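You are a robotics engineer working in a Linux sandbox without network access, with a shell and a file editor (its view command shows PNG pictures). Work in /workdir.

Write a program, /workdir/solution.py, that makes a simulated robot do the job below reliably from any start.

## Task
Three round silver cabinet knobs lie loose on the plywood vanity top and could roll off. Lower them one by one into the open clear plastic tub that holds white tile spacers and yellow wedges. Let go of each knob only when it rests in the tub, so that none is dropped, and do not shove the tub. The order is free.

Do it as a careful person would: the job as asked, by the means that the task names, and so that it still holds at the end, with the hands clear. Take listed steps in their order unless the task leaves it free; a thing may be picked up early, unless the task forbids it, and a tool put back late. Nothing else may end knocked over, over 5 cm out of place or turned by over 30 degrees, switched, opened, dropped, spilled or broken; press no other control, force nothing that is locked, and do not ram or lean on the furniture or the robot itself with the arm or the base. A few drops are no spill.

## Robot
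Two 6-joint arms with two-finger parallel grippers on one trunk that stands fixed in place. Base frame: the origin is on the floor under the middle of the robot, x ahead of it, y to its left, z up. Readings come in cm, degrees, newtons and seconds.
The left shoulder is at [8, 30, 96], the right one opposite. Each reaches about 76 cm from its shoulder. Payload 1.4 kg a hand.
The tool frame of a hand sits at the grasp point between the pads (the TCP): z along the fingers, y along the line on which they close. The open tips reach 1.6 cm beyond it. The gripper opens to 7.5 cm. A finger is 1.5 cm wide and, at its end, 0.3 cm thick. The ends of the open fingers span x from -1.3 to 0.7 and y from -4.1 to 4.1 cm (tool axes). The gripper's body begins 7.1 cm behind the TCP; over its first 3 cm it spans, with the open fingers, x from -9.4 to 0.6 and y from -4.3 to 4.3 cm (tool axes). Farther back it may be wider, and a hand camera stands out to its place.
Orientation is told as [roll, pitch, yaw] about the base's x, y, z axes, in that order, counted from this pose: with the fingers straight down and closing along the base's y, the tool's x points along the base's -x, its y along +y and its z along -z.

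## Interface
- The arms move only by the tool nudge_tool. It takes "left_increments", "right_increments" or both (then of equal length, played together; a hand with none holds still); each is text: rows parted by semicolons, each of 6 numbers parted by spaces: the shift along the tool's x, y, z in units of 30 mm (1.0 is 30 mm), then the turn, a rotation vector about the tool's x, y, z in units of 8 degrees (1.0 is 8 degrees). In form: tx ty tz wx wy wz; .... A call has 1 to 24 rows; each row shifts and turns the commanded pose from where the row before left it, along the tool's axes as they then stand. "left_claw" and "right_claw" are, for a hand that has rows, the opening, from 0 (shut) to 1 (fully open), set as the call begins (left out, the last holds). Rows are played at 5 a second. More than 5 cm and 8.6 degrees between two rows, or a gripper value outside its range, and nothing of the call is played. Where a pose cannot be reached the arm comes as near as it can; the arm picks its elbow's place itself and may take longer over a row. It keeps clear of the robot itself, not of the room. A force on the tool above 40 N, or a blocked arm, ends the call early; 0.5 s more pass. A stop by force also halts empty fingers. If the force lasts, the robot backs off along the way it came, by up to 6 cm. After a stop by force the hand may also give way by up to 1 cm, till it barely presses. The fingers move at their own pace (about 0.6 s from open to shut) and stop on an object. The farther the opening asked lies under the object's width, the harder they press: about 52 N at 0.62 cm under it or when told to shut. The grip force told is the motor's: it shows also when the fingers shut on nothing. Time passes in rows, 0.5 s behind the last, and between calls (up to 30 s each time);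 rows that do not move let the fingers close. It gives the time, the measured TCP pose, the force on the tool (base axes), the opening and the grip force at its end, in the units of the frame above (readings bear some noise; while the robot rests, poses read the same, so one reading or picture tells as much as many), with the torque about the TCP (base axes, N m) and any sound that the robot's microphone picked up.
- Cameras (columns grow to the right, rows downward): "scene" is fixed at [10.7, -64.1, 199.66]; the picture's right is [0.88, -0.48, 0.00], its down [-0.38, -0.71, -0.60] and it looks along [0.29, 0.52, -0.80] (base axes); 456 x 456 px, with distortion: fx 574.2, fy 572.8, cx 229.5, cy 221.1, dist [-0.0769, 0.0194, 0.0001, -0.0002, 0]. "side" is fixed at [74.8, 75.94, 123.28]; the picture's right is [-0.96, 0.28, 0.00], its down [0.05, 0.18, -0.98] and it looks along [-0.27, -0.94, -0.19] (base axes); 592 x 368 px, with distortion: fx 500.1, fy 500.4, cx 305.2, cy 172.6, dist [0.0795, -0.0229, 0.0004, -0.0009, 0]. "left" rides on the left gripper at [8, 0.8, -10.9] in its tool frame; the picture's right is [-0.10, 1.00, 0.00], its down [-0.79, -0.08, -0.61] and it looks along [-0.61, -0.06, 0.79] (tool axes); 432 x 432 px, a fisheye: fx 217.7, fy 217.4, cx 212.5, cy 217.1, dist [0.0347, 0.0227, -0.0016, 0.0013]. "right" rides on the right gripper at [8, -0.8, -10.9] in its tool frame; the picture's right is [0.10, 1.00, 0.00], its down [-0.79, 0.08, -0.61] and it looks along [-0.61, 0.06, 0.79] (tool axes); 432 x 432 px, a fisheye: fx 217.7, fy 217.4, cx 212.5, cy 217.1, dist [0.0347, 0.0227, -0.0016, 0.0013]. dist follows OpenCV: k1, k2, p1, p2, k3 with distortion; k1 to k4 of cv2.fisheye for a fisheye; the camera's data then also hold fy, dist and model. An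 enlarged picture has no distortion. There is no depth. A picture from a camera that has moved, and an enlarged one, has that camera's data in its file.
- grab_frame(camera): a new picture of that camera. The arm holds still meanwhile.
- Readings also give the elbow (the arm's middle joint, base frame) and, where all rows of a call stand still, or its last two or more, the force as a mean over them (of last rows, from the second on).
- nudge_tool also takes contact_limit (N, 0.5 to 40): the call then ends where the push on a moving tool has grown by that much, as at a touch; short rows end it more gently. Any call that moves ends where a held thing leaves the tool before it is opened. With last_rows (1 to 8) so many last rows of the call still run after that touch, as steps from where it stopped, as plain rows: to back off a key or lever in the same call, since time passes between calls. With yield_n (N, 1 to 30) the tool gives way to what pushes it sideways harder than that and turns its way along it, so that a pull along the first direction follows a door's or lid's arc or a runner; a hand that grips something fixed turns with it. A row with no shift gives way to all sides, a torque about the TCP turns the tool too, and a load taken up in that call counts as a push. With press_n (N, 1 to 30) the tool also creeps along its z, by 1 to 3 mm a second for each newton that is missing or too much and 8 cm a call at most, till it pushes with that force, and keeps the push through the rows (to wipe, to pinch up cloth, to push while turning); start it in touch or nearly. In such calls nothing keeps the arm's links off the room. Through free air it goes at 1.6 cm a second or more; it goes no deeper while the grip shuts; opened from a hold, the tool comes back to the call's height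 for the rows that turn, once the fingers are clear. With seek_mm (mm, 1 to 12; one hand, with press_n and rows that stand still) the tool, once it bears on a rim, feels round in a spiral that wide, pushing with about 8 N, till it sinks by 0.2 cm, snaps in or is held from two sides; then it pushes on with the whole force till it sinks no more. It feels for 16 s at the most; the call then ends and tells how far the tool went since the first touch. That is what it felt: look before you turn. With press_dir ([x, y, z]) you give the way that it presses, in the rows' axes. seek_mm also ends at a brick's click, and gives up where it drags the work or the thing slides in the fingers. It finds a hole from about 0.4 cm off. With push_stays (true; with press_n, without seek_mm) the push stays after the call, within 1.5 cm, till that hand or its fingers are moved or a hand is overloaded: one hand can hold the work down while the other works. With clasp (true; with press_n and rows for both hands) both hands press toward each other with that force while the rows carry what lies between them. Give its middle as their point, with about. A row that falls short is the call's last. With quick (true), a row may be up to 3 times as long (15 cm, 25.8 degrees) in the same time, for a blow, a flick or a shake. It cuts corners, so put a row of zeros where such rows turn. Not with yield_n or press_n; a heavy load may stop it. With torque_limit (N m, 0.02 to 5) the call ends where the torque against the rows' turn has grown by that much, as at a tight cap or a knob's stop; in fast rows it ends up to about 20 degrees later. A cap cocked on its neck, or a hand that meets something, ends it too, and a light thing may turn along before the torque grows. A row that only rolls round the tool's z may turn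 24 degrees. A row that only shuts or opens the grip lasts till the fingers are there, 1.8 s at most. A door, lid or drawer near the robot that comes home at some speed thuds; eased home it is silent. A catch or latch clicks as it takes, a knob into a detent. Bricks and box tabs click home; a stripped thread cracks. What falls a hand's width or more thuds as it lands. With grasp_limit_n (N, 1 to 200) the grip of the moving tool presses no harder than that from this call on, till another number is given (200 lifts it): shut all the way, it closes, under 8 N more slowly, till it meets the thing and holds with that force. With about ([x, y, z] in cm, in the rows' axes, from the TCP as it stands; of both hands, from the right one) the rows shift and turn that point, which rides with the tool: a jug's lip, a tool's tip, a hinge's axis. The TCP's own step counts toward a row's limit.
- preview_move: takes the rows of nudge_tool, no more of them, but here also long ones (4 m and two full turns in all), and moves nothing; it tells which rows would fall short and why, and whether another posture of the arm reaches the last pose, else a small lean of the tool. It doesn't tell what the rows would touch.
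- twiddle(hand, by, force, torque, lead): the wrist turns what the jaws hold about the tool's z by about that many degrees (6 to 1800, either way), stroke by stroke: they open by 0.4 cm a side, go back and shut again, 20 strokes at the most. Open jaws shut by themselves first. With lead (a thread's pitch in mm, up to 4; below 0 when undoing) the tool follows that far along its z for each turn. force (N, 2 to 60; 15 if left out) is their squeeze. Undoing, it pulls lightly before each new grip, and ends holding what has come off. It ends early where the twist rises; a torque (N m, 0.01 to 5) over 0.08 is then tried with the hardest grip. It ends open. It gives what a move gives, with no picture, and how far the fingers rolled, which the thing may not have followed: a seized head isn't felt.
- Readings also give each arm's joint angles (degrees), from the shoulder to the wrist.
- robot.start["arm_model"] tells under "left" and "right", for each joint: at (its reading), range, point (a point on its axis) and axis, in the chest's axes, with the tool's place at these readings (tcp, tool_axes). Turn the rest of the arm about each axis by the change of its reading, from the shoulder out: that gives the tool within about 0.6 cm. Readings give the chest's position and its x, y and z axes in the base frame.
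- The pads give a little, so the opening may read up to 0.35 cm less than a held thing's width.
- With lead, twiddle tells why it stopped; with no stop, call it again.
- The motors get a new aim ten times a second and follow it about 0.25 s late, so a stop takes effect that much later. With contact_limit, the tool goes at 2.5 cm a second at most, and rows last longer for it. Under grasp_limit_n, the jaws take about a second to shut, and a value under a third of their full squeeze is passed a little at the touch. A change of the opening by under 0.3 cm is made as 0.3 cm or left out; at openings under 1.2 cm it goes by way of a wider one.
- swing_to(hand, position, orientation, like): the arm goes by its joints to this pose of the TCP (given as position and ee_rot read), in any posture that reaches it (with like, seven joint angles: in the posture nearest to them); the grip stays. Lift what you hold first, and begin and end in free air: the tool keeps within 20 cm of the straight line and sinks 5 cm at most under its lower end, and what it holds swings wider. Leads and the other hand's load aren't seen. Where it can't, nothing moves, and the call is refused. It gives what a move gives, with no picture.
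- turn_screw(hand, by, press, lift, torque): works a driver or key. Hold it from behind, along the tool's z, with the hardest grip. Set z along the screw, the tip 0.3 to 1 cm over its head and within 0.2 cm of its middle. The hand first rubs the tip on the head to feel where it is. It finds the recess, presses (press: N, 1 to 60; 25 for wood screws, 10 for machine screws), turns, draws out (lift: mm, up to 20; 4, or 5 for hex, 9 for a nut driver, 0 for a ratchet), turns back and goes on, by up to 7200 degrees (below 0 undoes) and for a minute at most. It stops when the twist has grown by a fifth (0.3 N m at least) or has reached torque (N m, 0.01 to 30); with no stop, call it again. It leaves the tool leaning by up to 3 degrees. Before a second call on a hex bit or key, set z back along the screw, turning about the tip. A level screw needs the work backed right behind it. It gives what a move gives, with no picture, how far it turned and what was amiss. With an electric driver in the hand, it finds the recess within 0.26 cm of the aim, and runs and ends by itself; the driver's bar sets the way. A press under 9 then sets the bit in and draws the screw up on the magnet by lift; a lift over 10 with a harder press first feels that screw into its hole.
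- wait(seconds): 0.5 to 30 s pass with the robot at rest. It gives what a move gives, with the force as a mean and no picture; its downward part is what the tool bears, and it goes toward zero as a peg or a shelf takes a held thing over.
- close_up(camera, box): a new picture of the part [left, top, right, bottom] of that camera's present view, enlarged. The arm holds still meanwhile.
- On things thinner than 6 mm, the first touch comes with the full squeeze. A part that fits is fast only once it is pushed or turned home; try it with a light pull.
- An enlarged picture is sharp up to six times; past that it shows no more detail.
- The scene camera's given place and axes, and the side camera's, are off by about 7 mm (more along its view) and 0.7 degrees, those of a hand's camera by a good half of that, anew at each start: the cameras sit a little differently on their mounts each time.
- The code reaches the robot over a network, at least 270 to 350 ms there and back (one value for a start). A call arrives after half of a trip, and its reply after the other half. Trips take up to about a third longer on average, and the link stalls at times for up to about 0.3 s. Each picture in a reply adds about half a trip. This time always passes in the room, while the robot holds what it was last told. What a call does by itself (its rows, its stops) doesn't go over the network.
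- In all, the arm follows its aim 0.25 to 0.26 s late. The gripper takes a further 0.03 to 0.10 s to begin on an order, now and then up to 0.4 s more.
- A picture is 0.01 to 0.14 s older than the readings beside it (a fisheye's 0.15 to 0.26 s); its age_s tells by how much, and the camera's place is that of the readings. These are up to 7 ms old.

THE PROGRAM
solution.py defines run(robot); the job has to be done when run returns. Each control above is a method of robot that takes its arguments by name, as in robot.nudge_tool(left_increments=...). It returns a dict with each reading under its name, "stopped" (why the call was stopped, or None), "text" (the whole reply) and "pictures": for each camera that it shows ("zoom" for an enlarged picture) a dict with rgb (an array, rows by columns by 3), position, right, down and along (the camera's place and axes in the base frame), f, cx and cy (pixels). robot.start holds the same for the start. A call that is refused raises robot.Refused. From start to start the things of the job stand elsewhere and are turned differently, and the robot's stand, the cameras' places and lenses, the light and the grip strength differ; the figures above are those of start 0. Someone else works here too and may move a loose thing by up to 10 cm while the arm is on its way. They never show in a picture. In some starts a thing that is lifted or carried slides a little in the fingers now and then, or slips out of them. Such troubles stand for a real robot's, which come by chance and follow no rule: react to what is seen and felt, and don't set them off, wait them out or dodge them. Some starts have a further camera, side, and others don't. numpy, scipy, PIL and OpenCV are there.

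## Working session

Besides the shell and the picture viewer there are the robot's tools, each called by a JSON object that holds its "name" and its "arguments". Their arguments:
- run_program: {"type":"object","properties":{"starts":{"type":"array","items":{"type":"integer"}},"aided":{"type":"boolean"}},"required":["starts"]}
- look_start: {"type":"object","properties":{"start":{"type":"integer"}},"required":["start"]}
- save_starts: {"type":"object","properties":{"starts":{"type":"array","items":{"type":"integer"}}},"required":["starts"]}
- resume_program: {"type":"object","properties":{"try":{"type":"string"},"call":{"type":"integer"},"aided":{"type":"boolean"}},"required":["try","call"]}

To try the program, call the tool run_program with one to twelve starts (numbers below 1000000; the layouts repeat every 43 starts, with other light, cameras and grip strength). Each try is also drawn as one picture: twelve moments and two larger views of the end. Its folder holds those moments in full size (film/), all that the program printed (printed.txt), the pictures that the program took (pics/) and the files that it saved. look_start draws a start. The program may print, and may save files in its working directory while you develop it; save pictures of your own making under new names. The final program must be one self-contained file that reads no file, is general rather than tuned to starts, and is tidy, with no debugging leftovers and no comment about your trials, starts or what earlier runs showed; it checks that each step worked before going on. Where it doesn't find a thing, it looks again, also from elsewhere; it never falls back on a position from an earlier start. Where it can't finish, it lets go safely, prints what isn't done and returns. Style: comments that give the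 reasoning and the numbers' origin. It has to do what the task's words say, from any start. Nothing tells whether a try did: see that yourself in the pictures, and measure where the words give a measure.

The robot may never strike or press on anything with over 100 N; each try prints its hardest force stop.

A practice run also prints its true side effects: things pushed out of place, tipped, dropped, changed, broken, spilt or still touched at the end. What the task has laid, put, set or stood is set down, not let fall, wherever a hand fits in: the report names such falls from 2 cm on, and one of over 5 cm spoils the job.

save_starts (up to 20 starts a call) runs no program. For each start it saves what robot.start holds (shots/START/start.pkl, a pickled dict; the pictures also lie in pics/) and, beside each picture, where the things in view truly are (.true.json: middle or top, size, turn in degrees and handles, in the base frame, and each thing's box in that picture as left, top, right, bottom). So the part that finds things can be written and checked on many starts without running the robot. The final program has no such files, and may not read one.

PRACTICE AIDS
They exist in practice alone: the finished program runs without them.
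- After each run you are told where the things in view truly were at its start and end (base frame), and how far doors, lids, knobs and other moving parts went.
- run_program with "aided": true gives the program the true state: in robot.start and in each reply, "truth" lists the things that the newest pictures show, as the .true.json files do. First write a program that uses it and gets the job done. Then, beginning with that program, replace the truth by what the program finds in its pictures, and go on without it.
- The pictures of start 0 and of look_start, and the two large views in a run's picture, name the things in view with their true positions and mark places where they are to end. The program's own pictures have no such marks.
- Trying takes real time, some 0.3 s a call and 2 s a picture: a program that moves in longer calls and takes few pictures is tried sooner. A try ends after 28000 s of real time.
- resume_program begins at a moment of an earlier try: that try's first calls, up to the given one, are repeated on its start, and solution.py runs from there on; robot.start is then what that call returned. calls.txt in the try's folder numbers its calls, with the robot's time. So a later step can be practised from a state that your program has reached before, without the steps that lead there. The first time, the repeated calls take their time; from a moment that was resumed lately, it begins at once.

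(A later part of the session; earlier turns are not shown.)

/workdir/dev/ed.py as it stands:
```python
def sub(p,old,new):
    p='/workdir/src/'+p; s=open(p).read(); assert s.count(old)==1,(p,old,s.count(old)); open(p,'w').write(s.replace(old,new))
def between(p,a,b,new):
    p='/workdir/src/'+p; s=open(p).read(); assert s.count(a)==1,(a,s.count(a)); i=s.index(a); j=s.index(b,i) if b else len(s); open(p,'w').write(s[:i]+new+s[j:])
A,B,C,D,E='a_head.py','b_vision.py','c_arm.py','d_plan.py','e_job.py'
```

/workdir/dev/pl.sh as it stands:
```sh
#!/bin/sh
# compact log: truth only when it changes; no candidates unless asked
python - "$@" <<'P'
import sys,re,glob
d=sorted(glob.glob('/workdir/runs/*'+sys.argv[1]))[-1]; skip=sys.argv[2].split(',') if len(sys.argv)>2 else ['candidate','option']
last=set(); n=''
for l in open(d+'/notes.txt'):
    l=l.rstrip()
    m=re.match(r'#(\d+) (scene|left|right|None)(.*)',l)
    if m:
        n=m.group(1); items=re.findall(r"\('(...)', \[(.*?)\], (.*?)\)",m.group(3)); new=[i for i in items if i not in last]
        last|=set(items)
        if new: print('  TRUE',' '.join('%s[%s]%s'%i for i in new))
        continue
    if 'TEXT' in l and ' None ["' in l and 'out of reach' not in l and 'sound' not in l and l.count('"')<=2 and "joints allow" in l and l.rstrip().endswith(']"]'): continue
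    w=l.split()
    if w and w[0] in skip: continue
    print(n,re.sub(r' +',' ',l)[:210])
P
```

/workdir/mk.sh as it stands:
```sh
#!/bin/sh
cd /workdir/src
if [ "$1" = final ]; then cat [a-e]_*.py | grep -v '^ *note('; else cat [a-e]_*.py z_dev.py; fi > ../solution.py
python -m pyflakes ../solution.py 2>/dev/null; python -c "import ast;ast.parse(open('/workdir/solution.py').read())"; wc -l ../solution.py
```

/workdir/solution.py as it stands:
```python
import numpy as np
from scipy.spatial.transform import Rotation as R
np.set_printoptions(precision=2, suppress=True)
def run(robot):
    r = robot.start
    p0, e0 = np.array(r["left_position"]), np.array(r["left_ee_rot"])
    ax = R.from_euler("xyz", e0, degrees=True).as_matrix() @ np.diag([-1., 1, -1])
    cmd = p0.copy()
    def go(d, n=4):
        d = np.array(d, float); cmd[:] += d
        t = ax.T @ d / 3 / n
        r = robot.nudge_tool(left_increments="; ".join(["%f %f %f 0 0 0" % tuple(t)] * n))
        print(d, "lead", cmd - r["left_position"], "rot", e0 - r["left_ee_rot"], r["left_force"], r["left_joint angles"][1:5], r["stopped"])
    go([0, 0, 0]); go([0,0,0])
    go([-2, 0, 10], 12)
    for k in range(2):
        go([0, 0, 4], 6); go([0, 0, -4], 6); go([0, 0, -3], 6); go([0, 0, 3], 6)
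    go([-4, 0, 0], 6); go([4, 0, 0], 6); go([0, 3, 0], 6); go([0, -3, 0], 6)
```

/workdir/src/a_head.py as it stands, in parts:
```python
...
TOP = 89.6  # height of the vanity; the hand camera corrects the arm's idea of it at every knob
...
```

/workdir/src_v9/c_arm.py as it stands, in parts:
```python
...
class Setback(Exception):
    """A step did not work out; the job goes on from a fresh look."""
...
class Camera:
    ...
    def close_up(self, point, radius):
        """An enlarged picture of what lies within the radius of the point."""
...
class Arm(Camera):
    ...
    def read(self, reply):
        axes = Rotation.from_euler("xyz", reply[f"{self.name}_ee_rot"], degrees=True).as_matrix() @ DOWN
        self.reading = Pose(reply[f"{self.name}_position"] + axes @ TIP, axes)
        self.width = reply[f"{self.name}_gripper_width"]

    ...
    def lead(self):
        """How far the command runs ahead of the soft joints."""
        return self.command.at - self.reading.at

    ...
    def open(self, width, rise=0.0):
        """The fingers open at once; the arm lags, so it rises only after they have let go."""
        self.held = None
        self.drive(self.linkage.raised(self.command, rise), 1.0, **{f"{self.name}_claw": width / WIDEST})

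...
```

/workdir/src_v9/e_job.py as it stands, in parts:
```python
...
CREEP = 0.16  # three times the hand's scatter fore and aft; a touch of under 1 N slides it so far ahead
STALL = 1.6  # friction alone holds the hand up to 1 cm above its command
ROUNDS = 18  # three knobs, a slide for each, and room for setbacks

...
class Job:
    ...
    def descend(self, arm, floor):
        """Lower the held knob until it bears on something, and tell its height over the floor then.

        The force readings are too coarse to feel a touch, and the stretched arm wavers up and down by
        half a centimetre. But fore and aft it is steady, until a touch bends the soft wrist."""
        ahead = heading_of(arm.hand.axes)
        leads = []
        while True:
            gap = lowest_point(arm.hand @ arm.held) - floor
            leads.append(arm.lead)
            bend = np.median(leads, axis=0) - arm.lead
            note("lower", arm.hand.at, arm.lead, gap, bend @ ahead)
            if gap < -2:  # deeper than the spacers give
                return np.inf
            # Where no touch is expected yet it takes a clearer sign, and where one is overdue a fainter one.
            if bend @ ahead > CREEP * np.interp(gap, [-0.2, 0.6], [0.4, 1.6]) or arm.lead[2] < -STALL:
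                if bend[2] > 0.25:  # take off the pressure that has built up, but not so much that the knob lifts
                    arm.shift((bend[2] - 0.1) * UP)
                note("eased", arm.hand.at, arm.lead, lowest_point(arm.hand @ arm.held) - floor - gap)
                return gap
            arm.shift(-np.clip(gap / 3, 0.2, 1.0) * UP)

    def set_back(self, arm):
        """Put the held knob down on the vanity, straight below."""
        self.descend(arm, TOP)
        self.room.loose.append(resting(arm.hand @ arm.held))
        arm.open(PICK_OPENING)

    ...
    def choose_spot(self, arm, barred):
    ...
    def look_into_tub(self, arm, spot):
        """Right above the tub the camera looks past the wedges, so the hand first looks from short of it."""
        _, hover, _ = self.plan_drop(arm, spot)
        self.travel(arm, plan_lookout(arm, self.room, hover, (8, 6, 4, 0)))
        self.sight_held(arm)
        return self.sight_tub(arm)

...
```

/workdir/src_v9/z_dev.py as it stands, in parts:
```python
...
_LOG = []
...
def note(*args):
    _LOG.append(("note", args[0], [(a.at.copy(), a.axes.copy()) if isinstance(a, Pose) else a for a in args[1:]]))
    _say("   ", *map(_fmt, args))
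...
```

{"name": "resume_program", "arguments": {"try": "070_start1023", "call": 153, "aided": true}}

```text
start 1023: the program ran to its end; ended at 244 s after 15 calls; force stops 3, the hardest at 40 N; side effects: wedge tipped; knob is still touched; picture: runs/074_start1023/film.png
truly, at the start (base frame, cm): cabinet knob middle [56.6, 14.5, 90.8], turned -163.0 degrees; clear plastic tub middle [61.5, 0.7, 93.5], turned -90.0 degrees; cabinet knob middle [57.0, -9.8, 90.8], turned 105.0 degrees; cabinet knob middle [48.2, 10.1, 90.8], turned 10.0 degrees; construction screw middle [45.9, -19.5, 90.4], turned -88.0 degrees; construction screw middle [45.9, -19.5, 91.2], turned 92.0 degrees; construction screw middle [45.9, -19.5, 92.0], turned -88.0 degrees; construction screw middle [45.9, -19.5, 92.8], turned 91.0 degrees; construction screw middle [45.9, -19.5, 93.6], turned -88.0 degrees; construction screw middle [47.0, -20.1, 92.8], turned -88.0 degrees; construction screw middle [47.0, -20.1, 93.6], turned 91.0 degrees; construction screw middle [48.0, -19.4, 90.4], turned -89.0 degrees; bit holder middle [48.6, -21.5, 94.7], turned -88.0 degrees; construction screw middle [48.0, -19.4, 93.6], turned -89.0 degrees; construction screw middle [49.0, -20.0, 90.4], turned 92.0 degrees; construction screw middle [49.0, -20.0, 91.2], turned -88.0 degrees
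truly, at the end (base frame, cm): cabinet knob middle [56.6, 14.5, 90.8], turned -163.0 degrees; clear plastic tub middle [59.5, 3.1, 93.5], turned -88.0 degrees; cabinet knob middle [50.3, -7.0, 90.9], turned 102.0 degrees; cabinet knob middle [62.2, 3.8, 91.7], turned 26.0 degrees; levelling wedge middle [64.7, 3.5, 92.4], turned -93.0 degrees; levelling wedge middle [60.2, 4.6, 91.7], turned 91.0 degrees; levelling wedge middle [57.7, 2.5, 92.2], turned -86.0 degrees; tile spacer middle [61.1, -1.3, 90.2], turned -73.0 degrees; tile spacer middle [64.5, -1.2, 90.7], turned -112.0 degrees; tile spacer middle [64.8, -1.2, 91.2], turned -88.0 degrees; tile spacer middle [64.5, -1.1, 90.2], turned -71.0 degrees; tile spacer middle [64.3, 7.8, 91.2], turned -89.0 degrees; tile spacer middle [58.6, 6.9, 90.8], turned -85.0 degrees; tile spacer middle [59.5, -1.6, 90.7], turned -41.0 degrees; tile spacer middle [59.2, -1.5, 91.2], turned -53.0 degrees; tile spacer middle [59.0, 7.7, 91.2], turned -91.0 degrees
[0. 0. 0.] lead [ 0.03 -0.03  0.14] rot [-0.1 -0.2  0.1] [8.6, -5.6, 1.0] [61.4, 0.0, 25.0, 45.5] None
[0. 0. 0.] lead [ 0.04 -0.03  0.14] rot [-0.1 -0.2  0.1] [7.9, -4.5, 1.3] [61.4, 0.0, 25.1, 45.5] None
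[-2.  0. 10.] lead [-1.19 -0.28 10.53] rot [-1.1 -1.9  0.9] [-1.9, 2.9, -2.0] [60.2, 0.0, 27.1, 46.5] stopped in row 3 (left hand): the force on the tool passed its limit at 40 N (the readings are from after the stop); the commanded pose is now the measured one
[0. 0. 4.] lead [-0.82 -0.53 14.91] rot [-1.8 -3.2  1.3] [10.4, -6.4, 2.7] [60.6, 0.0, 26.6, 48.0] stopped in row 3 (left hand): the force on the tool passed its limit at 40 N (the readings are from after the stop); the commanded pose is now the measured one
[ 0.  0. -4.] lead [-1.04 -0.48 13.81] rot [-1.1 -1.9  0.7] [11.1, -6.5, 3.3] [55.3, 0.0, 44.1, 34.4] None
[ 0.  0. -3.] lead [-1.95 -0.05 10.66] rot [ 1.7  2.8 -1.6] [9.5, -5.3, 6.9] [52.8, 0.0, 51.4, 24.6] None
[0. 0. 3.] lead [-0.74 -0.57 13.36] rot [-1.2 -1.7  0.7] [-6.9, 4.1, -1.5] [54.1, 0.0, 45.5, 34.1] None
[0. 0. 4.] lead [-0.84 -0.46 13.02] rot [-1.  -1.5  0.6] [-8.8, 6.3, -2.1] [59.5, 0.0, 25.2, 48.7] None
[ 0.  0. -4.] lead [-0.24 -0.93 15.69] rot [-2.9 -4.9  1.9] [13.1, -7.4, 2.1] [56.2, 0.0, 45.1, 35.9] None
[ 0.  0. -3.] lead [-1.91 -0.19 11.32] rot [ 0.4  2.3 -0.9] [9.9, -6.5, 4.7] [53.4, 0.0, 51.4, 24.7] None
[0. 0. 3.] lead [-0.57 -0.82 13.67] rot [-2.  -2.5  1.3] [-10.3, 6.1, -1.9] [54.3, 0.0, 45.2, 35.0] None
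[-4.  0.  0.] lead [-1.21 -0.73 13.81] rot [-1.5 -2.2  1. ] [7.5, -4.5, 2.0] [44.4, 0.0, 63.5, 26.7] None
[4. 0. 0.] lead [-0.25 -0.53 13.64] rot [-1.2 -2.5  0.8] [-10.1, 4.2, -1.6] [53.5, 0.0, 46.6, 34.4] None
[0. 3. 0.] lead [-0.59  0.03 14.14] rot [-0.7 -2.6  0.7] [9.7, -6.8, 1.9] [50.0, 0.0, 54.3, 29.7] None
[ 0. -3.  0.] lead [-0.49 -0.99 13.78] rot [-1.6 -2.7  1.4] [-8.1, 4.9, -1.2] [53.6, 0.0, 46.7, 34.3] None
```

```bash
cd /workdir/dev && python - <<'E'
from ed import *
sub(E,"STALL = 1.6  # friction alone holds the hand up to 1 cm above its command\n",
"STALL = (1.6, 3.0)  # in free air the hand hangs up to 1 cm above its command, seldom 2; more means a support\n")
sub(E,'''        leads = []
        while True:''','''        leads, free_lag = [], 0.0
        while True:''')
sub(E,'''            # Where no touch is expected yet it takes a clearer sign, and where one is overdue a fainter one.
            if bend @ ahead > CREEP * np.interp(gap, [-0.2, 0.6], [0.4, 1.6]) or arm.lead[2] < -STALL:
''','''            if gap > 1:  # the lag that the hand has well above the floor is no sign of a touch
                free_lag = -arm.lead[2]
            stalled = -arm.lead[2] > np.clip(free_lag + 0.7, *STALL)
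            # Where no touch is expected yet it takes a clearer sign, and where one is overdue a fainter one.
            if stalled or bend @ ahead > CREEP * np.interp(gap, [-0.2, 0.6], [0.4, 1.6]):
''')
sub(E,'''        self.descend(arm, TOP)
        self.room.loose.append''','''        # As the joints change direction their friction can feel like a touch; a true one is felt again.
        for _ in range(4):
            if self.descend(arm, TOP) < 0.7:
                break
        note("back", arm.close_up((arm.hand @ arm.held).at, 6) and 0, [t["centre"] for t in _LOG[-1][2].get("truth", []) if "knob" in t["name"]])
        self.room.loose.append''')
E
cd /workdir && ./mk.sh && cat >> solution.py <<'E'

_stow = Job.stow
def _forced(self, arm):
    self.forced = getattr(self, "forced", 0) + 1
    if self.forced in (1, 3):
        spot = self.choose_spot(arm, [])
        self.look_into_tub(arm, spot)
        raise Setback("FORCED")
    _stow(self, arm)
Job.stow = _forced
E
python -c "import ast;ast.parse(open('solution.py').read())"
```

```text
1814 ../solution.py
```

{"name": "run_program", "arguments": {"starts": [1023,1032,1035,1021,25,27], "aided": true}}

```text
start 1023: the program ran to its end; ended at 707 s after 463 calls; force stops 0; side effects: none; picture: runs/075_start1023/film.png
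truly, at the start (base frame, cm): cabinet knob middle [56.6, 14.5, 90.8], turned -163.0 degrees; clear plastic tub middle [61.5, 0.7, 93.5], turned -90.0 degrees; cabinet knob middle [57.0, -9.8, 90.8], turned 105.0 degrees; cabinet knob middle [48.2, 10.1, 90.8], turned 10.0 degrees; construction screw middle [45.9, -19.5, 90.4], turned -88.0 degrees; construction screw middle [45.9, -19.5, 91.2], turned 92.0 degrees; construction screw middle [45.9, -19.5, 92.0], turned -88.0 degrees; construction screw middle [45.9, -19.5, 92.8], turned 91.0 degrees; construction screw middle [45.9, -19.5, 93.6], turned -88.0 degrees; construction screw middle [47.0, -20.1, 92.8], turned -88.0 degrees; construction screw middle [47.0, -20.1, 93.6], turned 91.0 degrees; construction screw middle [48.0, -19.4, 90.4], turned -89.0 degrees; bit holder middle [48.6, -21.5, 94.7], turned -88.0 degrees; construction screw middle [48.0, -19.4, 93.6], turned -89.0 degrees; construction screw middle [49.0, -20.0, 90.4], turned 92.0 degrees; construction screw middle [49.0, -20.0, 91.2], turned -88.0 degrees
truly, at the end (base frame, cm): cabinet knob middle [60.7, 2.1, 93.7], turned -114.0 degrees; clear plastic tub middle [61.4, 1.2, 93.5], turned -93.0 degrees; cabinet knob middle [61.3, -1.7, 93.9], turned 130.0 degrees; cabinet knob middle [63.8, 3.3, 93.8], turned -41.0 degrees; construction screw middle [45.9, -19.5, 93.6], turned -88.0 degrees; bit holder middle [48.6, -21.5, 94.7], turned -88.0 degrees; construction screw middle [47.0, -20.1, 93.6], turned 91.0 degrees; screw box middle [48.5, -19.7, 98.0], turned -88.0 degrees; construction screw middle [49.0, -20.0, 93.6], turned 92.0 degrees; screw box lid middle [48.5, -19.7, 107.3], turned to -0.0 degrees (shut 0.0, open 168.0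); construction screw middle [50.0, -19.3, 93.6], turned -88.0 degrees; construction screw middle [51.1, -19.9, 93.6], turned 92.0 degrees
truly, parts that move: screw box lid turns from 0 (shut) to 168 (open) degrees: -0 at the start, -0 to -0 on the way, -0 at the end; left chest top drawer slides from 0 (shut) to 412 (open) mm: 0 at the start, 0 to 0 on the way, 0 at the end
Setback: a knob slipped out of the fingers.
Setback: FORCED.
Setback: a knob slipped out of the fingers.
Setback: FORCED.
3 of 3 knobs were set down in the tub.

start 1032: the program ran to its end; ended at 519 s after 307 calls; force stops 0; side effects: knob was dropped, not set down; picture: runs/075_start1032/film.png
truly, at the start (base frame, cm): cabinet knob middle [54.1, 18.9, 90.8], turned 76.0 degrees; clear plastic tub middle [66.5, 4.9, 93.5], turned -94.0 degrees; cabinet knob middle [46.7, -11.1, 90.8], turned -66.0 degrees; cabinet knob middle [52.0, -1.1, 90.8], turned 30.0 degrees; construction screw middle [50.9, -19.5, 90.4], turned -88.0 degrees; construction screw middle [50.9, -19.5, 91.2], turned 92.0 degrees; construction screw middle [50.9, -19.5, 92.0], turned -88.0 degrees; construction screw middle [52.0, -20.1, 90.4], turned 92.0 degrees; construction screw middle [50.9, -19.5, 92.8], turned 91.0 degrees; construction screw middle [52.0, -20.1, 91.2], turned -88.0 degrees; construction screw middle [52.0, -20.1, 92.0], turned 92.0 degrees; construction screw middle [50.9, -19.5, 93.6], turned -88.0 degrees; construction screw middle [52.0, -20.1, 92.8], turned -88.0 degrees; construction screw middle [52.0, -20.1, 93.6], turned 91.0 degrees; construction screw middle [53.0, -19.4, 90.4], turned -89.0 degrees; construction screw middle [53.0, -19.4, 91.2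], turned 92.0 degrees
truly, at the end (base frame, cm): cabinet knob middle [63.6, 1.5, 93.0], turned 172.0 degrees; clear plastic tub middle [66.5, 4.9, 93.5], turned -94.0 degrees; cabinet knob middle [69.9, 4.3, 93.5], turned -29.0 degrees; cabinet knob middle [66.9, 7.4, 93.3], turned 71.0 degrees
truly, parts that move: screw box lid turns from 0 (shut) to 168 (open) degrees: -0 at the start, -0 to -0 on the way, -0 at the end
Setback: FORCED.
Setback: the knob is not where it was.
Setback: a knob slipped out of the fingers.
2 of 3 knobs were set down in the tub.
Not done: a knob is still on the vanity, at x 79, y 12.

start 1035: the program ran to its end; ended at 516 s after 329 calls; force stops 0; side effects: none; picture: runs/075_start1035/film.png
truly, at the start (base frame, cm): cabinet knob middle [55.8, 34.2, 90.8], turned 157.0 degrees; clear plastic tub middle [59.2, 7.9, 93.5], turned 57.0 degrees; cabinet knob middle [42.8, 0.5, 90.8], turned 61.0 degrees; cabinet knob middle [43.0, 9.7, 90.8], turned 39.0 degrees; construction screw middle [45.9, -14.5, 90.4], turned -88.0 degrees; construction screw middle [45.9, -14.5, 91.2], turned 92.0 degrees; construction screw middle [45.9, -14.5, 92.0], turned -88.0 degrees; construction screw middle [45.9, -14.5, 92.8], turned 91.0 degrees; construction screw middle [47.0, -15.1, 90.4], turned 92.0 degrees; construction screw middle [47.0, -15.1, 91.2], turned -88.0 degrees; construction screw middle [45.9, -14.5, 93.6], turned -88.0 degrees; construction screw middle [47.0, -15.1, 92.0], turned 92.0 degrees; construction screw middle [47.0, -15.1, 92.8], turned -88.0 degrees; construction screw middle [47.0, -15.1, 93.6], turned 91.0 degrees; bit holder middle [48.6, -16.5, 94.7], turned -88.0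 degrees; construction screw middle [48.0, -14.4, 93.6], turned -89.0 degrees
truly, at the end (base frame, cm): cabinet knob middle [61.8, 6.3, 93.7], turned 112.0 degrees; clear plastic tub middle [59.2, 7.9, 93.5], turned 57.0 degrees; cabinet knob middle [60.9, 10.2, 93.9], turned 58.0 degrees; cabinet knob middle [57.4, 8.1, 93.6], turned 37.0 degrees; construction screw middle [45.9, -14.5, 93.6], turned -88.0 degrees; construction screw middle [45.9, -14.5, 92.8], turned 91.0 degrees; construction screw middle [45.9, -14.5, 92.0], turned -88.0 degrees; bit holder middle [48.6, -16.5, 94.7], turned -88.0 degrees; construction screw middle [47.0, -15.1, 93.6], turned 91.0 degrees; construction screw middle [45.9, -14.5, 91.2], turned 92.0 degrees; construction screw middle [47.0, -15.1, 92.8], turned -88.0 degrees; construction screw middle [47.0, -15.1, 92.0], turned 92.0 degrees; construction screw middle [45.9, -14.5, 90.4], turned -88.0 degrees; construction screw middle [47.0, -15.1, 91.2], turned -88.0 degrees; construction screw middle [47.0, -15.1, 90.4], turned 92.0 degrees
truly, parts that move: screw box lid turns from 0 (shut) to 168 (open) degrees: -0 at the start, -0 to -0 on the way, -0 at the end; left chest top drawer slides from 0 (shut) to 412 (open) mm: 0 at the start, 0 to 0 on the way, 0 at the end
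Setback: FORCED.
Setback: the knob may have been moved.
Setback: FORCED.
3 of 3 knobs were set down in the tub.

start 1021: the program ran to its end; ended at 489 s after 334 calls; force stops 0; side effects: none; picture: runs/075_start1021/film.png
truly, at the start (base frame, cm): cabinet knob middle [50.2, 27.8, 90.8], turned 114.0 degrees; clear plastic tub middle [61.2, 6.5, 93.5], turned 90.0 degrees; cabinet knob middle [55.0, -4.3, 90.8], turned 94.0 degrees; cabinet knob middle [49.7, 12.7, 90.8], turned -107.0 degrees; construction screw middle [45.9, -14.5, 90.4], turned -88.0 degrees; construction screw middle [45.9, -14.5, 91.2], turned 92.0 degrees; construction screw middle [45.9, -14.5, 92.0], turned -88.0 degrees; construction screw middle [45.9, -14.5, 92.8], turned 91.0 degrees; construction screw middle [47.0, -15.1, 90.4], turned 92.0 degrees; construction screw middle [47.0, -15.1, 91.2], turned -88.0 degrees; construction screw middle [45.9, -14.5, 93.6], turned -88.0 degrees; construction screw middle [47.0, -15.1, 92.0], turned 92.0 degrees; construction screw middle [47.0, -15.1, 92.8], turned -88.0 degrees; construction screw middle [47.0, -15.1, 93.6], turned 91.0 degrees; bit holder middle [48.6, -16.5, 94.7], turned -88.0 degrees; construction screw middle [48.0, -14.4, 90.4], turned -89.0 degrees
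truly, at the end (base frame, cm): cabinet knob middle [60.7, 5.8, 93.6], turned 109.0 degrees; clear plastic tub middle [61.2, 6.5, 93.5], turned 90.0 degrees; cabinet knob middle [64.7, 6.5, 93.7], turned 125.0 degrees; cabinet knob middle [61.5, 9.4, 93.9], turned -68.0 degrees; bit holder middle [48.6, -16.5, 94.7], turned -88.0 degrees; construction screw middle [47.0, -15.1, 92.0], turned 92.0 degrees
truly, parts that move: screw box lid turns from 0 (shut) to 168 (open) degrees: -0 at the start, -0 to -0 on the way, -0 at the end; left chest top drawer slides from 0 (shut) to 412 (open) mm: 0 at the start, 0 to 0 on the way, 0 at the end
Setback: FORCED.
Setback: FORCED.
3 of 3 knobs were set down in the tub.

start 25: the program ran to its end; ended at 555 s after 370 calls; force stops 0; side effects: none; picture: runs/075_start25/film.png
truly, at the start (base frame, cm): cabinet knob middle [56.0, 26.3, 90.8], turned -86.0 degrees; clear plastic tub middle [59.3, 0.3, 93.5], turned -170.0 degrees; cabinet knob middle [46.5, 6.1, 90.8], turned 119.0 degrees; cabinet knob middle [53.6, 20.0, 90.8], turned 10.0 degrees; construction screw middle [45.9, -14.5, 90.4], turned -88.0 degrees; construction screw middle [45.9, -14.5, 91.2], turned 92.0 degrees; construction screw middle [45.9, -14.5, 92.0], turned -88.0 degrees; construction screw middle [45.9, -14.5, 92.8], turned 91.0 degrees; construction screw middle [47.0, -15.1, 90.4], turned 92.0 degrees; construction screw middle [47.0, -15.1, 91.2], turned -88.0 degrees; construction screw middle [45.9, -14.5, 93.6], turned -88.0 degrees; construction screw middle [47.0, -15.1, 92.0], turned 92.0 degrees; construction screw middle [47.0, -15.1, 92.8], turned -88.0 degrees; construction screw middle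 [47.0, -15.1, 93.6], turned 91.0 degrees; bit holder middle [48.6, -16.5, 94.7], turned -88.0 degrees; construction screw middle [48.0, -14.4, 90.4], turned -89.0 degrees
truly, at the end (base frame, cm): cabinet knob middle [58.9, -3.0, 93.6], turned -156.0 degrees; clear plastic tub middle [59.3, 0.3, 93.5], turned -170.0 degrees; cabinet knob middle [59.7, 0.9, 93.6], turned 166.0 degrees; cabinet knob middle [62.9, -1.6, 93.9], turned 12.0 degrees; construction screw middle [45.9, -14.5, 93.6], turned -88.0 degrees
truly, parts that move: left chest top drawer slides from 0 (shut) to 412 (open) mm: 0 at the start, 0 to 0 on the way, 0 at the end; screw box lid turns from 0 (shut) to 168 (open) degrees: -0 at the start, -0 to -0 on the way, -0 at the end
Setback: FORCED.
Setback: the knob may have been moved.
Setback: FORCED.
3 of 3 knobs were set down in the tub.

start 27: the program ran to its end; ended at 517 s after 305 calls; force stops 0; side effects: none; picture: runs/075_start27/film.png
truly, at the start (base frame, cm): cabinet knob middle [54.4, 18.8, 90.8], turned -123.0 degrees; clear plastic tub middle [55.9, -8.6, 93.5], turned 2.0 degrees; cabinet knob middle [37.0, -9.8, 90.8], turned -59.0 degrees; cabinet knob middle [51.6, 8.1, 90.8], turned -64.0 degrees; construction screw middle [40.9, -24.5, 90.4], turned -88.0 degrees; construction screw middle [40.9, -24.5, 91.2], turned 92.0 degrees; construction screw middle [40.9, -24.5, 92.0], turned -88.0 degrees; construction screw middle [40.9, -24.5, 92.8], turned 91.0 degrees; construction screw middle [42.0, -25.1, 91.2], turned -88.0 degrees; construction screw middle [42.0, -25.1, 92.0], turned 92.0 degrees; construction screw middle [40.9, -24.5, 93.6], turned -88.0 degrees; construction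 screw middle [42.0, -25.1, 92.8], turned -88.0 degrees; construction screw middle [42.0, -25.1, 93.6], turned 91.0 degrees; bit holder middle [43.6, -26.5, 94.7], turned -88.0 degrees; construction screw middle [43.0, -24.4, 93.6], turned -89.0 degrees; construction screw middle [44.0, -25.0, 93.6], turned 92.0 degrees
truly, at the end (base frame, cm): cabinet knob middle [58.8, -8.5, 93.9], turned -128.0 degrees; clear plastic tub middle [55.9, -8.6, 93.5], turned 2.0 degrees; cabinet knob middle [56.2, -11.9, 93.6], turned -138.0 degrees; cabinet knob middle [54.5, -8.0, 93.6], turned -63.0 degrees; construction screw middle [40.9, -24.5, 93.6], turned -88.0 degrees; construction screw middle [40.9, -24.5, 92.8], turned 91.0 degrees; construction screw middle [40.9, -24.5, 92.0], turned -88.0 degrees; construction screw middle [42.0, -25.1, 93.6], turned 91.0 degrees; bit holder middle [43.6, -26.5, 94.7], turned -88.0 degrees; construction screw middle [40.9, -24.5, 91.2], turned 92.0 degrees; construction screw middle [42.0, -25.1, 92.8], turned -88.0 degrees; construction screw middle [42.0, -25.1, 92.0], turned 92.0 degrees; construction screw middle [40.9, -24.5, 90.4], turned -88.0 degrees; construction screw middle [42.0, -25.1, 91.2], turned -88.0 degrees; construction screw middle [42.0, -25.1, 90.4], turned 92.0 degrees; screw box middle [43.5, -24.7, 98.0], turned -88.0 degrees
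truly, parts that move: screw box lid turns from 0 (shut) to 168 (open) degrees: -0 at the start, -0 to -0 on the way, -0 at the end; left chest top drawer slides from 0 (shut) to 412 (open) mm: 0 at the start, 0 to 0 on the way, 0 at the end
Setback: the knob may have been moved.
Setback: the knob is not where it was.
Setback: a knob slipped out of the fingers.
Setback: FORCED.
3 of 3 knobs were set down in the tub.
```

```bash
cd /workdir; for r in runs/075_*; do echo $r; grep -B14 "^    back" $r/notes.txt | grep "lower\|back" | cut -c1-140; done
```

```text
runs/075_start1021
    lower [48.07 -2.04 93.92] [ 0.23  0.1  -0.15] 4.08 0.00
    lower [48.03 -2.05 93.03] [ 0.21  0.15 -0.26] 3.21 0.04
    lower [47.92 -1.98 91.91] [ 0.25  0.13 -0.14] 2.12 -0.00
    lower [47.9  -1.87 91.19] [ 0.22  0.06 -0.13] 1.42 -0.03
    lower [47.92 -1.92 90.99] [ 0.14  0.14 -0.41] 1.22 0.06
    lower [47.87 -1.87 90.53] [ 0.15  0.11 -0.35] 0.77 0.04
    lower [47.82 -1.81 90.13] [ 0.18  0.07 -0.21] 0.38 -0.01
    lower [47.8  -1.82 90.08] [ 0.18  0.1  -0.36] 0.33 0.01
    lower [47.78 -1.96 89.98] [ 0.18  0.25 -0.46] 0.23 0.12
    lower [47.85 -1.83 89.93] [ 0.08  0.15 -0.61] 0.18 0.08
    lower [47.86 -1.84 89.92] [ 0.05  0.16 -0.8 ] 0.17 0.11
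    lower [47.92 -1.91 89.92] [-0.04  0.25 -1.  ] 0.17 0.23
    back 0 [[50.2, 27.8, 90.8], [50.1, -3.0, 90.9], [49.7, 12.7, 90.8]]
    lower [48.3  29.39 94.69] [-0.14  0.25 -0.25] 4.79 0.04
    lower [48.22 29.46 93.51] [-0.12  0.17 -0.07] 3.65 -0.00
    lower [48.   29.49 92.44] [-0.    0.16  0.  ] 2.61 -0.09
    lower [47.95 29.48 91.66] [-0.05  0.17 -0.09] 1.85 -0.00
    lower [47.83 29.44 91.01] [-0.01  0.21 -0.06] 1.23 -0.05
    lower [47.84 29.52 90.78] [-0.08  0.14 -0.23] 1.00 0.02
    lower [47.72 29.45 90.23] [-0.02  0.21 -0.02] 0.47 -0.04
    lower [47.75 29.52 90.19] [-0.07  0.14 -0.18] 0.43 0.01
    lower [47.72 29.46 89.92] [-0.08  0.21 -0.11] 0.17 0.02
    lower [47.68 29.47 89.75] [-0.07  0.19 -0.14] -0.00 0.00
    lower [47.72 29.46 89.72] [-0.15  0.21 -0.31] -0.03 0.08
    lower [47.72 29.48 89.7 ] [-0.18  0.19 -0.49] -0.05 0.11
    back 0 [[50.2, 28.3, 90.9], [50.2, -3.0, 90.9], [61.5, 9.4, 93.9]]
runs/075_start1023
    lower [55.93 13.88 93.76] [-0.13  0.06 -0.45] 3.91 -0.11
    lower [55.95 13.95 92.7 ] [-0.18  0.   -0.39] 2.87 -0.09
    lower [55.86 13.98 91.8 ] [-0.15 -0.02 -0.45] 1.99 -0.09
    lower [55.83 13.97 91.46] [-0.17  0.   -0.77] 1.65 -0.03
    lower [55.73 14.01 90.56] [-0.11 -0.03 -0.42] 0.78 -0.06
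    lower [55.77 13.94 90.47] [-0.18  0.04 -0.59] 0.69 0.02
    lower [55.78 13.96 90.11] [-0.21  0.03 -0.47] 0.34 0.02
    lower [55.78 13.96 90.04] [-0.23  0.03 -0.6 ] 0.27 0.03
    lower [55.76 13.96 89.85] [-0.24  0.04 -0.6 ] 0.08 0.04
    lower [55.79 14.   89.81] [-0.29 -0.   -0.76] 0.04 0.02
    lower [55.85 14.   89.79] [-0.36  0.   -0.94] 0.03 0.07
    lower [55.86 13.96 89.77] [-0.4   0.05 -1.12] 0.01 0.12
    back 0 [[56.2, 13.9, 90.9], [49.9, -6.7, 90.9], [48.2, 10.1, 90.8]]
    lower [55.17 13.34 92.6 ] [ 0.22 -0.05 -0.24] 2.82 0.01
    lower [55.18 13.34 91.74] [ 0.16 -0.04 -0.32] 1.98 0.05
    lower [55.05 13.42 90.98] [ 0.24 -0.11 -0.21] 1.23 -0.05
    lower [55.08 13.36 90.75] [ 0.17 -0.04 -0.39] 1.00 0.03
    lower [55.   13.41 90.02] [ 0.22 -0.09  0.  ] 0.29 -0.04
    lower [55.02 13.41 89.97] [ 0.19 -0.08 -0.15] 0.24 -0.03
    lower [54.98 13.39 89.76] [ 0.21 -0.06 -0.14] 0.03 -0.01
    lower [55.03 13.34 89.77] [ 0.13 -0.01 -0.35] 0.04 0.07
    lower [55.05 13.39 89.74] [ 0.1  -0.05 -0.52] 0.01 0.05
    lower [55.07 13.41 89.72] [ 0.06 -0.07 -0.7 ] -0.01 0.06
    lower [55.1  13.41 89.72] [ 0.   -0.06 -0.9 ] -0.01 0.08
    lower [55.11 13.37 89.69] [-0.03 -0.02 -1.07] -0.03 0.13
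    back 0 [[55.3, 13.3, 90.9], [61.3, -1.7, 93.9], [48.3, 9.9, 90.9]]
runs/075_start1032
    lower [48.55 -9.2  94.92] [-0.01 -0.42 -0.06] 5.09 0.00
    lower [48.51 -9.28 93.82] [ 0.   -0.31  0.04] 4.01 0.03
    lower [48.5  -9.33 93.25] [-0.04 -0.22 -0.39] 3.46 0.08
    lower [48.38 -9.35 92.21] [ 0.03 -0.14 -0.35] 2.44 0.06
    lower [48.37 -9.22 91.4 ] [-0.01 -0.23 -0.36] 1.64 0.00
    lower [48.3  -9.3  91.02] [ 0.02 -0.1  -0.52] 1.26 0.07
    lower [48.24 -9.27 90.51] [ 0.04 -0.11 -0.44] 0.76 0.05
    lower [48.23 -9.22 90.2 ] [ 0.03 -0.13 -0.38] 0.45 0.02
    lower [48.23 -9.27 90.17] [ 0.01 -0.06 -0.55] 0.42 0.06
    lower [48.27 -9.25 90.19] [-0.05 -0.06 -0.77] 0.44 0.09
    lower [48.3  -9.41 90.15] [-0.09  0.11 -0.93] 0.40 0.23
    back 0 [[54.1, 18.9, 90.8], [47.9, -10.6, 90.9], [52.0, -1.1, 90.8]]
runs/075_start1035
    lower [44.26  8.9  92.37] [-0.    0.32 -0.18] 2.55 0.00
    lower [44.25  8.92 91.71] [-0.02  0.27 -0.37] 1.91 0.03
    lower [44.17  8.96 90.87] [ 0.04  0.21 -0.17] 1.08 0.04
    lower [44.18  8.98 90.8 ] [ 0.01  0.17 -0.46] 1.01 0.08
    lower [44.21  8.94 90.55] [-0.03  0.2  -0.54] 0.77 0.08
    lower [44.22  8.93 90.22] [-0.05  0.19 -0.46] 0.44 0.07
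    lower [44.23  8.94 90.2 ] [-0.07  0.17 -0.64] 0.42 0.07
    lower [44.2   8.82 89.7 ] [-0.06  0.27 -0.35] -0.08 0.01
    lower [44.16  8.87 89.66] [-0.03  0.21 -0.51] -0.12 0.01
    lower [44.12  8.84 89.46] [-0.    0.23 -0.5 ] -0.33 -0.02
    lower [44.11  8.89 89.4 ] [-0.01  0.16 -0.64] -0.39 0.03
    lower [44.16  8.87 89.35] [-0.07  0.17 -0.79] -0.44 0.07
    back 0 [[55.8, 34.2, 90.8], [42.8, 0.5, 90.8], [43.0, 9.0, 90.9]]
    lower [44.59  7.92 94.81] [-0.04 -0.16 -0.25] 4.91 0.00
    lower [44.45  7.9  93.81] [ 0.08 -0.12 -0.26] 3.94 -0.04
    lower [44.43  7.93 92.66] [ 0.05 -0.12 -0.11] 2.83 0.00
    lower [44.26  7.98 91.59] [ 0.16 -0.13  0.02] 1.80 -0.08
    lower [44.25  7.94 91.18] [ 0.12 -0.07 -0.17] 1.40 -0.00
    lower [44.27  8.05 90.53] [ 0.06 -0.15  0.01] 0.77 -0.00
    lower [44.22  8.02 90.28] [ 0.08 -0.1   0.01] 0.52 0.01
    lower [44.14  8.01 90.1 ] [ 0.14 -0.08 -0.01] 0.34 -0.03
    lower [44.13  8.03 89.94] [ 0.13 -0.08 -0.06] 0.19 -0.02
    lower [44.12  7.97 89.76] [ 0.11 -0.01 -0.07] 0.00 0.04
    lower [44.18  7.96 89.75] [ 0.03  0.01 -0.26] -0.00 0.10
    lower [44.18  7.95 89.73] [-0.    0.04 -0.44] -0.02 0.14
    back 0 [[55.8, 34.2, 90.8], [60.9, 10.2, 93.9], [42.9, 9.3, 90.9]]
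runs/075_start25
    lower [57.14 25.57 95.15] [ 0.26  0.09 -0.36] 5.23 0.00
    lower [57.17 25.63 94.3 ] [ 0.17  0.03 -0.51] 4.40 0.04
    lower [57.11 25.62 93.13] [ 0.15  0.05 -0.34] 3.26 0.02
    lower [57.06 25.61 92.29] [ 0.11  0.07 -0.51] 2.44 0.06
    lower [56.96 25.6  91.5 ] [ 0.11  0.08 -0.52] 1.67 0.04
    lower [56.88 25.58 90.8 ] [ 0.12  0.1  -0.38] 0.99 0.02
    lower [56.81 25.57 90.55] [ 0.14  0.12 -0.46] 0.75 0.00
    lower [56.77 25.61 90.35] [ 0.14  0.08 -0.51] 0.55 0.00
    lower [56.73 25.62 90.09] [ 0.15  0.07 -0.46] 0.30 -0.01
    lower [56.7  25.61 89.82] [ 0.15  0.08 -0.38] 0.03 -0.00
    lower [56.72 25.7  89.8 ] [ 0.09 -0.01 -0.57] 0.01 0.04
    lower [56.79 25.67 89.79] [-0.    0.02 -0.76] 0.00 0.14
    back 0 [[56.3, 27.5, 90.9], [46.5, 6.1, 90.8], [53.6, 20.0, 90.8]]
    lower [48.55  6.87 92.39] [ 0.12 -0.15  0.37] 2.57 0.00
    lower [48.35  6.76 91.73] [ 0.29 -0.09  0.18] 1.92 -0.13
    lower [48.5   6.7  91.52] [ 0.11 -0.05 -0.26] 1.73 0.04
    lower [48.4   6.62 90.81] [ 0.17 -0.01 -0.12] 1.03 -0.01
    lower [48.43  6.65 90.6 ] [ 0.12 -0.07 -0.26] 0.82 0.03
    lower [48.33  6.59 90.2 ] [ 0.2  -0.03 -0.13] 0.43 -0.04
    lower [48.39  6.56 90.16] [ 0.13 -0.01 -0.29] 0.39 0.02
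    lower [48.35  6.59 90.04] [ 0.16 -0.06 -0.37] 0.27 -0.01
    lower [48.38  6.59 89.93] [ 0.11 -0.08 -0.46] 0.17 0.03
    lower [48.38  6.6  89.93] [ 0.1  -0.11 -0.66] 0.17 0.03
    lower [48.43  6.58 89.94] [ 0.03 -0.1  -0.87] 0.18 0.09
    lower [48.54  6.61 89.91] [-0.09 -0.15 -1.04] 0.15 0.19
    back 0 [[56.3, 27.5, 90.9], [47.9, 7.2, 90.9], [62.8, -1.5, 93.9]]
runs/075_start27
    lower [44.83 -1.38 93.95] [ 0.19  0.22 -0.07] 4.09 -0.04
    lower [44.81 -1.38 93.02] [ 0.15  0.17 -0.14] 3.18 0.00
    lower [44.71 -1.45 92.09] [ 0.18  0.17 -0.21] 2.28 -0.01
    lower [44.71 -1.42 91.52] [ 0.11  0.08 -0.4 ] 1.72 0.03
    lower [44.68 -1.45 90.97] [ 0.09  0.06 -0.43] 1.19 0.03
    lower [44.62 -1.53 90.52] [ 0.1   0.1  -0.37] 0.75 0.01
    lower [44.52 -1.6  90.19] [ 0.18  0.14 -0.29] 0.43 -0.04
    lower [44.56 -1.57 90.2 ] [ 0.12  0.1  -0.5 ] 0.43 -0.01
    lower [44.56 -1.56 90.17] [ 0.09  0.06 -0.67] 0.41 0.02
    lower [44.57 -1.48 90.16] [ 0.06 -0.04 -0.86] 0.39 0.03
    lower [44.69 -1.5  90.14] [-0.08 -0.04 -1.04] 0.38 0.17
    lower [44.72 -1.48 90.15] [-0.14 -0.09 -1.25] 0.39 0.22
    back 0 [[54.4, 18.8, 90.8], [56.4, -11.2, 93.6], [44.6, 0.2, 90.9]]
```

```bash
cd /workdir && dev/pl.sh 075_start1032 option,lower,ways | tail -95
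```

```text
210  candidate right <[ 71.07 -27.2 89.6 ] yaw0 ax[0. 0.]> 0.19
211  candidate right <[ 64.89 -41.71 91.22] h-40 t69.4> 0.04
211  via right <[ 18. -50.78 96.1 ] h-60 t5.0>
211  via left <[ 41.45 36.25 116.6 ] h10 t46.0>
215  candidate left <[75.23 22.64 92.1 ] h162 t0.0> 0.13
216  candidate left <[ 79.31 -17. 91.22] h152 t69.4> 0.05
217  candidate left <[47.27 55.14 91.22] h171 t69.4> 0.06
218  candidate left <[83.95 -6.65 91.22] h-19 t69.4> 0.19
219  candidate left <[72.39 -6.11 91.22] h-60 t69.4> 0.04
220  candidate left <[84.05 0.98 91.22] h31 t69.4> 0.16
221  candidate left <[44.47 34.36 91.22] h179 t69.4> 0.04
222  candidate left <[84.7 7.04 91.22] h-41 t69.4> 0.15
223  candidate left <[56.11 7.9 91.22] h-88 t69.4> 0.20
224  candidate left <[44.2 29.11 91.22] h179 t69.4> 0.07
224  via left <[18. 50.78 96.1 ] h60 t5.0>
224  via right <[ 41.45 -36.25 116.6 ] h-10 t46.0>
228  candidate right <[ 85.52 -28.6 91.22] h-108 t69.4> 0.07
229  candidate right <[ 59.13 -36.89 91.22] h12 t69.4> 0.30
230  candidate right <[70.42 6.92 89.6 ] yaw0 ax[0. 0.]> 0.49
231  candidate right <[52.38 -6.53 91.22] h52 t69.4> 0.41
232  candidate right <[ 83.39 -40.59 91.22] h19 t69.4> 0.14
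233  candidate right <[61.18 -7.27 91.22] h28 t69.4> 0.26
234  candidate right <[ 48. -15.32 91.22] h172 t69.4> 0.04
235  candidate right <[72.45 8.96 89.6 ] yaw0 ax[0. 0.]> 0.48
236  candidate right <[62.33 -6.34 91.22] h29 t69.4> 0.27
237  candidate right <[ 76.1 -40.48 91.22] h40 t69.4> 0.13
238  candidate right <[78.92 11.9 91.22] h-7 t69.4> 0.29
238  via right <[ 18. -50.78 96.1 ] h-60 t5.0>
238  task <[49.25 -8.89 89.6 ] yaw-0 ax[ 0. -0.]> left None [-3. 2.4 3.26] 1 67.56
238  pick left <[49.22 -8.86 89.6 ] h-42 t42.5> 2.03 0
238  pick left <[49.22 -8.86 89.6 ] h-42 t42.5> 2.03 0
238  via left <[49.49 -9.11 95.6 ] h-42 t48.6>
243  sight left <[48.85 -9.28 89.76] yaw-0 ax[-0. 0.1]> 0.59 <[49.5 -8.96 95.71] h-41 t48.9>
243  learnt [1.29 1.55 0.35] [-0.9 -0.42 0.55]
244  sight left <[49.23 -8.87 89.61] yaw-0 ax[ 0.1 -0. ]> 0.59 <[49.89 -8.58 95.55] h-41 t48.9>
244  pick left <[49.21 -8.84 89.6 ] h-42 t42.5> 2.05 0
246  sight left <[49.24 -8.87 89.63] yaw-0 ax[-0. 0.]> 0.53 <[49.31 -9.07 92.86] h-42 t46.1>
248  sight left <[49.25 -8.85 89.61] yaw-0 ax[0. 0.1]> 0.51 <[49.2 -8.96 91.15] h-42 t44.1>
252  sight left <[49.4 -8.85 89.58] yaw-0 ax[-0.2 0.3]> 0.46 <[49.21 -8.83 89.71] h-42 t42.6>
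252  rim [-0.3 0.12 -0.09] [-0.17 -0.01 0.13] [ 0.12 0.11 -0.61]
252  shut 2.85
252  shut 2.82
  TRUE cab[47.6, -10.6, 91.1]0
256  held [-0.24 -0. -0.16] 0.11 0.32 2.82
256  drop [-0.75 3.2 2.98] <[70.85 6.54 92.97] h-11 t55.0> <[ 70.75 6.58 100.79] h-12 t61.6> 0.58
256  via left <[ 49.38 -0.93 105.79] h-42 t42.6>
256  via left <[ 62.91 8.15 100.79] h-12 t61.6>
  TRUE cab[60.7, 6.4, 102.2]19
260  held [-0.23 0.02 -0.18] 0.09 0.34 2.82
261  tub sight <[68.15 6.87 89.34] yaw-95 ax[-1.3 -1. ]> 0.47 <[67.5 6.12 89.6 ] yaw-95 ax[ 0. -0.]> <[ 62.82 8.12 100.89] h-12 t61.3> 1.50
261  learnt [0.85 0.96 0.66] [-0.58 0.72 -0.19]
261  drop [0. 3.2 2.93] <[70.8 5.81 92.92] h-11 t55.0> <[ 70.71 5.85 100.79] h-12 t61.6> 0.63
261  via left <[ 70.71 5.85 100.79] h-12 t61.6>
  TRUE cab[68.7, 4.3, 101.5]20
264  tub sight <[68.34 6.25 89.78] yaw-94 ax[-0.1 -1. ]> 0.34 <[67.5 6.12 89.6 ] yaw-95 ax[ 0. -0.]> <[ 70.41 5.53 100.66] h-12 t61.5> 0.85
264  learnt [0.02 0.99 0.49] [-0.19 0.66 -0.92]
264  drop [0. 3.2 2.93] <[70.91 5.86 93.08] h-1 t62.5> <[ 70.81 5.91 100.95] h-2 t68.7> 0.45
264  via left <[ 70.81 5.91 100.95] h-2 t68.7>
  TRUE cab[69.9, 5.0, 100.6]26
267  tub sight <[66.75 6. 89.82] yaw-93 ax[-0.3 0. ]> 0.35 <[67.5 6.12 89.6 ] yaw-94 ax[ 0. -0.]> <[70.85 6.05 99.74] h-2 t67.2> 0.13
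267  learnt [0.81 1.1 0.26] [-0.19 0.87 -0.92]
267  drop [0. 3.2 2.93] <[70.81 5.88 92.92] h-11 t55.0> <[ 70.72 5.92 100.79] h-12 t61.6> 0.57
267  via left <[ 70.72 5.92 100.79] h-12 t61.6>
  TRUE cab[69.1, 4.4, 102.2]20
270  tub sight <[68.11 6.26 89.42] yaw-94 ax[-0. -0.2]> 0.40 <[67.5 6.12 89.6 ] yaw-93 ax[ 0. -0.]> <[ 70.76 5.79 100.9 ] h-12 t61.8> 0.16
270  learnt [0.2 0.99 0.44] [-0.12 0.85 -1.07]
  TRUE cab[69.8, 4.7, 98.8]18
273  tub sight <[66.89 6.15 89.8 ] yaw-96 ax[-0.1 0.2]> 0.41 <[67.5 6.12 89.6 ] yaw-94 ax[ 0. -0.]> <[70.88 5.99 97.72] h-12 t59.7> 0.00
273  learnt [0.81 0.93 0.24] [-0.21 0.93 -0.91]
  TRUE cab[69.3, 4.9, 96.5]15
275  tub sight <[67.43 5.94 89.59] yaw-96 ax[0.2 0.7]> 0.45 <[67.5 6.12 89.6 ] yaw-96 ax[ 0. -0.]> <[70.83 6.03 95.22] h-11 t56.6> 0.00
275  learnt [0.86 1.05 0.26] [-0.54 0.9 -0.4 ]
276  held [-0.23 0.01 -0.18] 0.13 0.29 2.82
276  eased [70.96 6.12 93.28] [ 0.01 0.16 -0.46] 0.02
276  opened [70.95 6.1 93.26] [0.05 0.17 0.36]
  TRUE cab[69.9, 4.3, 93.5]7 cab[66.9, 7.4, 93.3]7
289  stowed <[71.03 6.12 93.19] yaw31 ax[-12.7 1.9]> <[70.97 5.7 92.11] yaw0 ax[ 0.7 -6.9]> 0.51
290  look 0
290  via left <[ 61.34 9.56 105.14] h-11 t60.9>
290  via left <[18. 50.78 96.1 ] h60 t5.0>
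296  box <[ 54.25 -17. 89.6 ] yaw80 ax[0. 0.]> 0.37
297  tub scene <[67.45 5.91 89.6 ] yaw-94 ax[ 0. -0.]> 0.19
297  stayed 40.94 0.00
298  candidate scene <[78.07 -4.87 91.22] h41 t69.4> 0.05
299  candidate scene <[ 78.77 -27.01 89.6 ] yaw0 ax[0. 0.]> 0.16
300  candidate scene <[78.06 0.22 91.22] h-120 t69.4> 0.15
301  candidate scene <[78.1 6.42 91.22] h-119 t69.4> 0.13
302  candidate scene <[ 52.94 -19.58 91.22] h-22 t69.4> 0.20
303  candidate scene <[71.64 20.91 91.22] h-89 t69.4> 0.19
304  candidate scene <[64.39 1.19 91.22] h-81 t69.4> 0.54
305  candidate scene <[72.34 21.13 91.22] h-110 t69.4> 0.20
306  candidate scene <[ 54.81 -14.73 89.6 ] yaw0 ax[0. 0.]> 0.27
307  candidate scene <[ 63.6 -33.33 91.22] h-90 t69.4> 0.06
307 >> 2 of 3 knobs were set down in the tub.
307 >> Not done: a knob is still on the vanity, at x 79, y 12.
```

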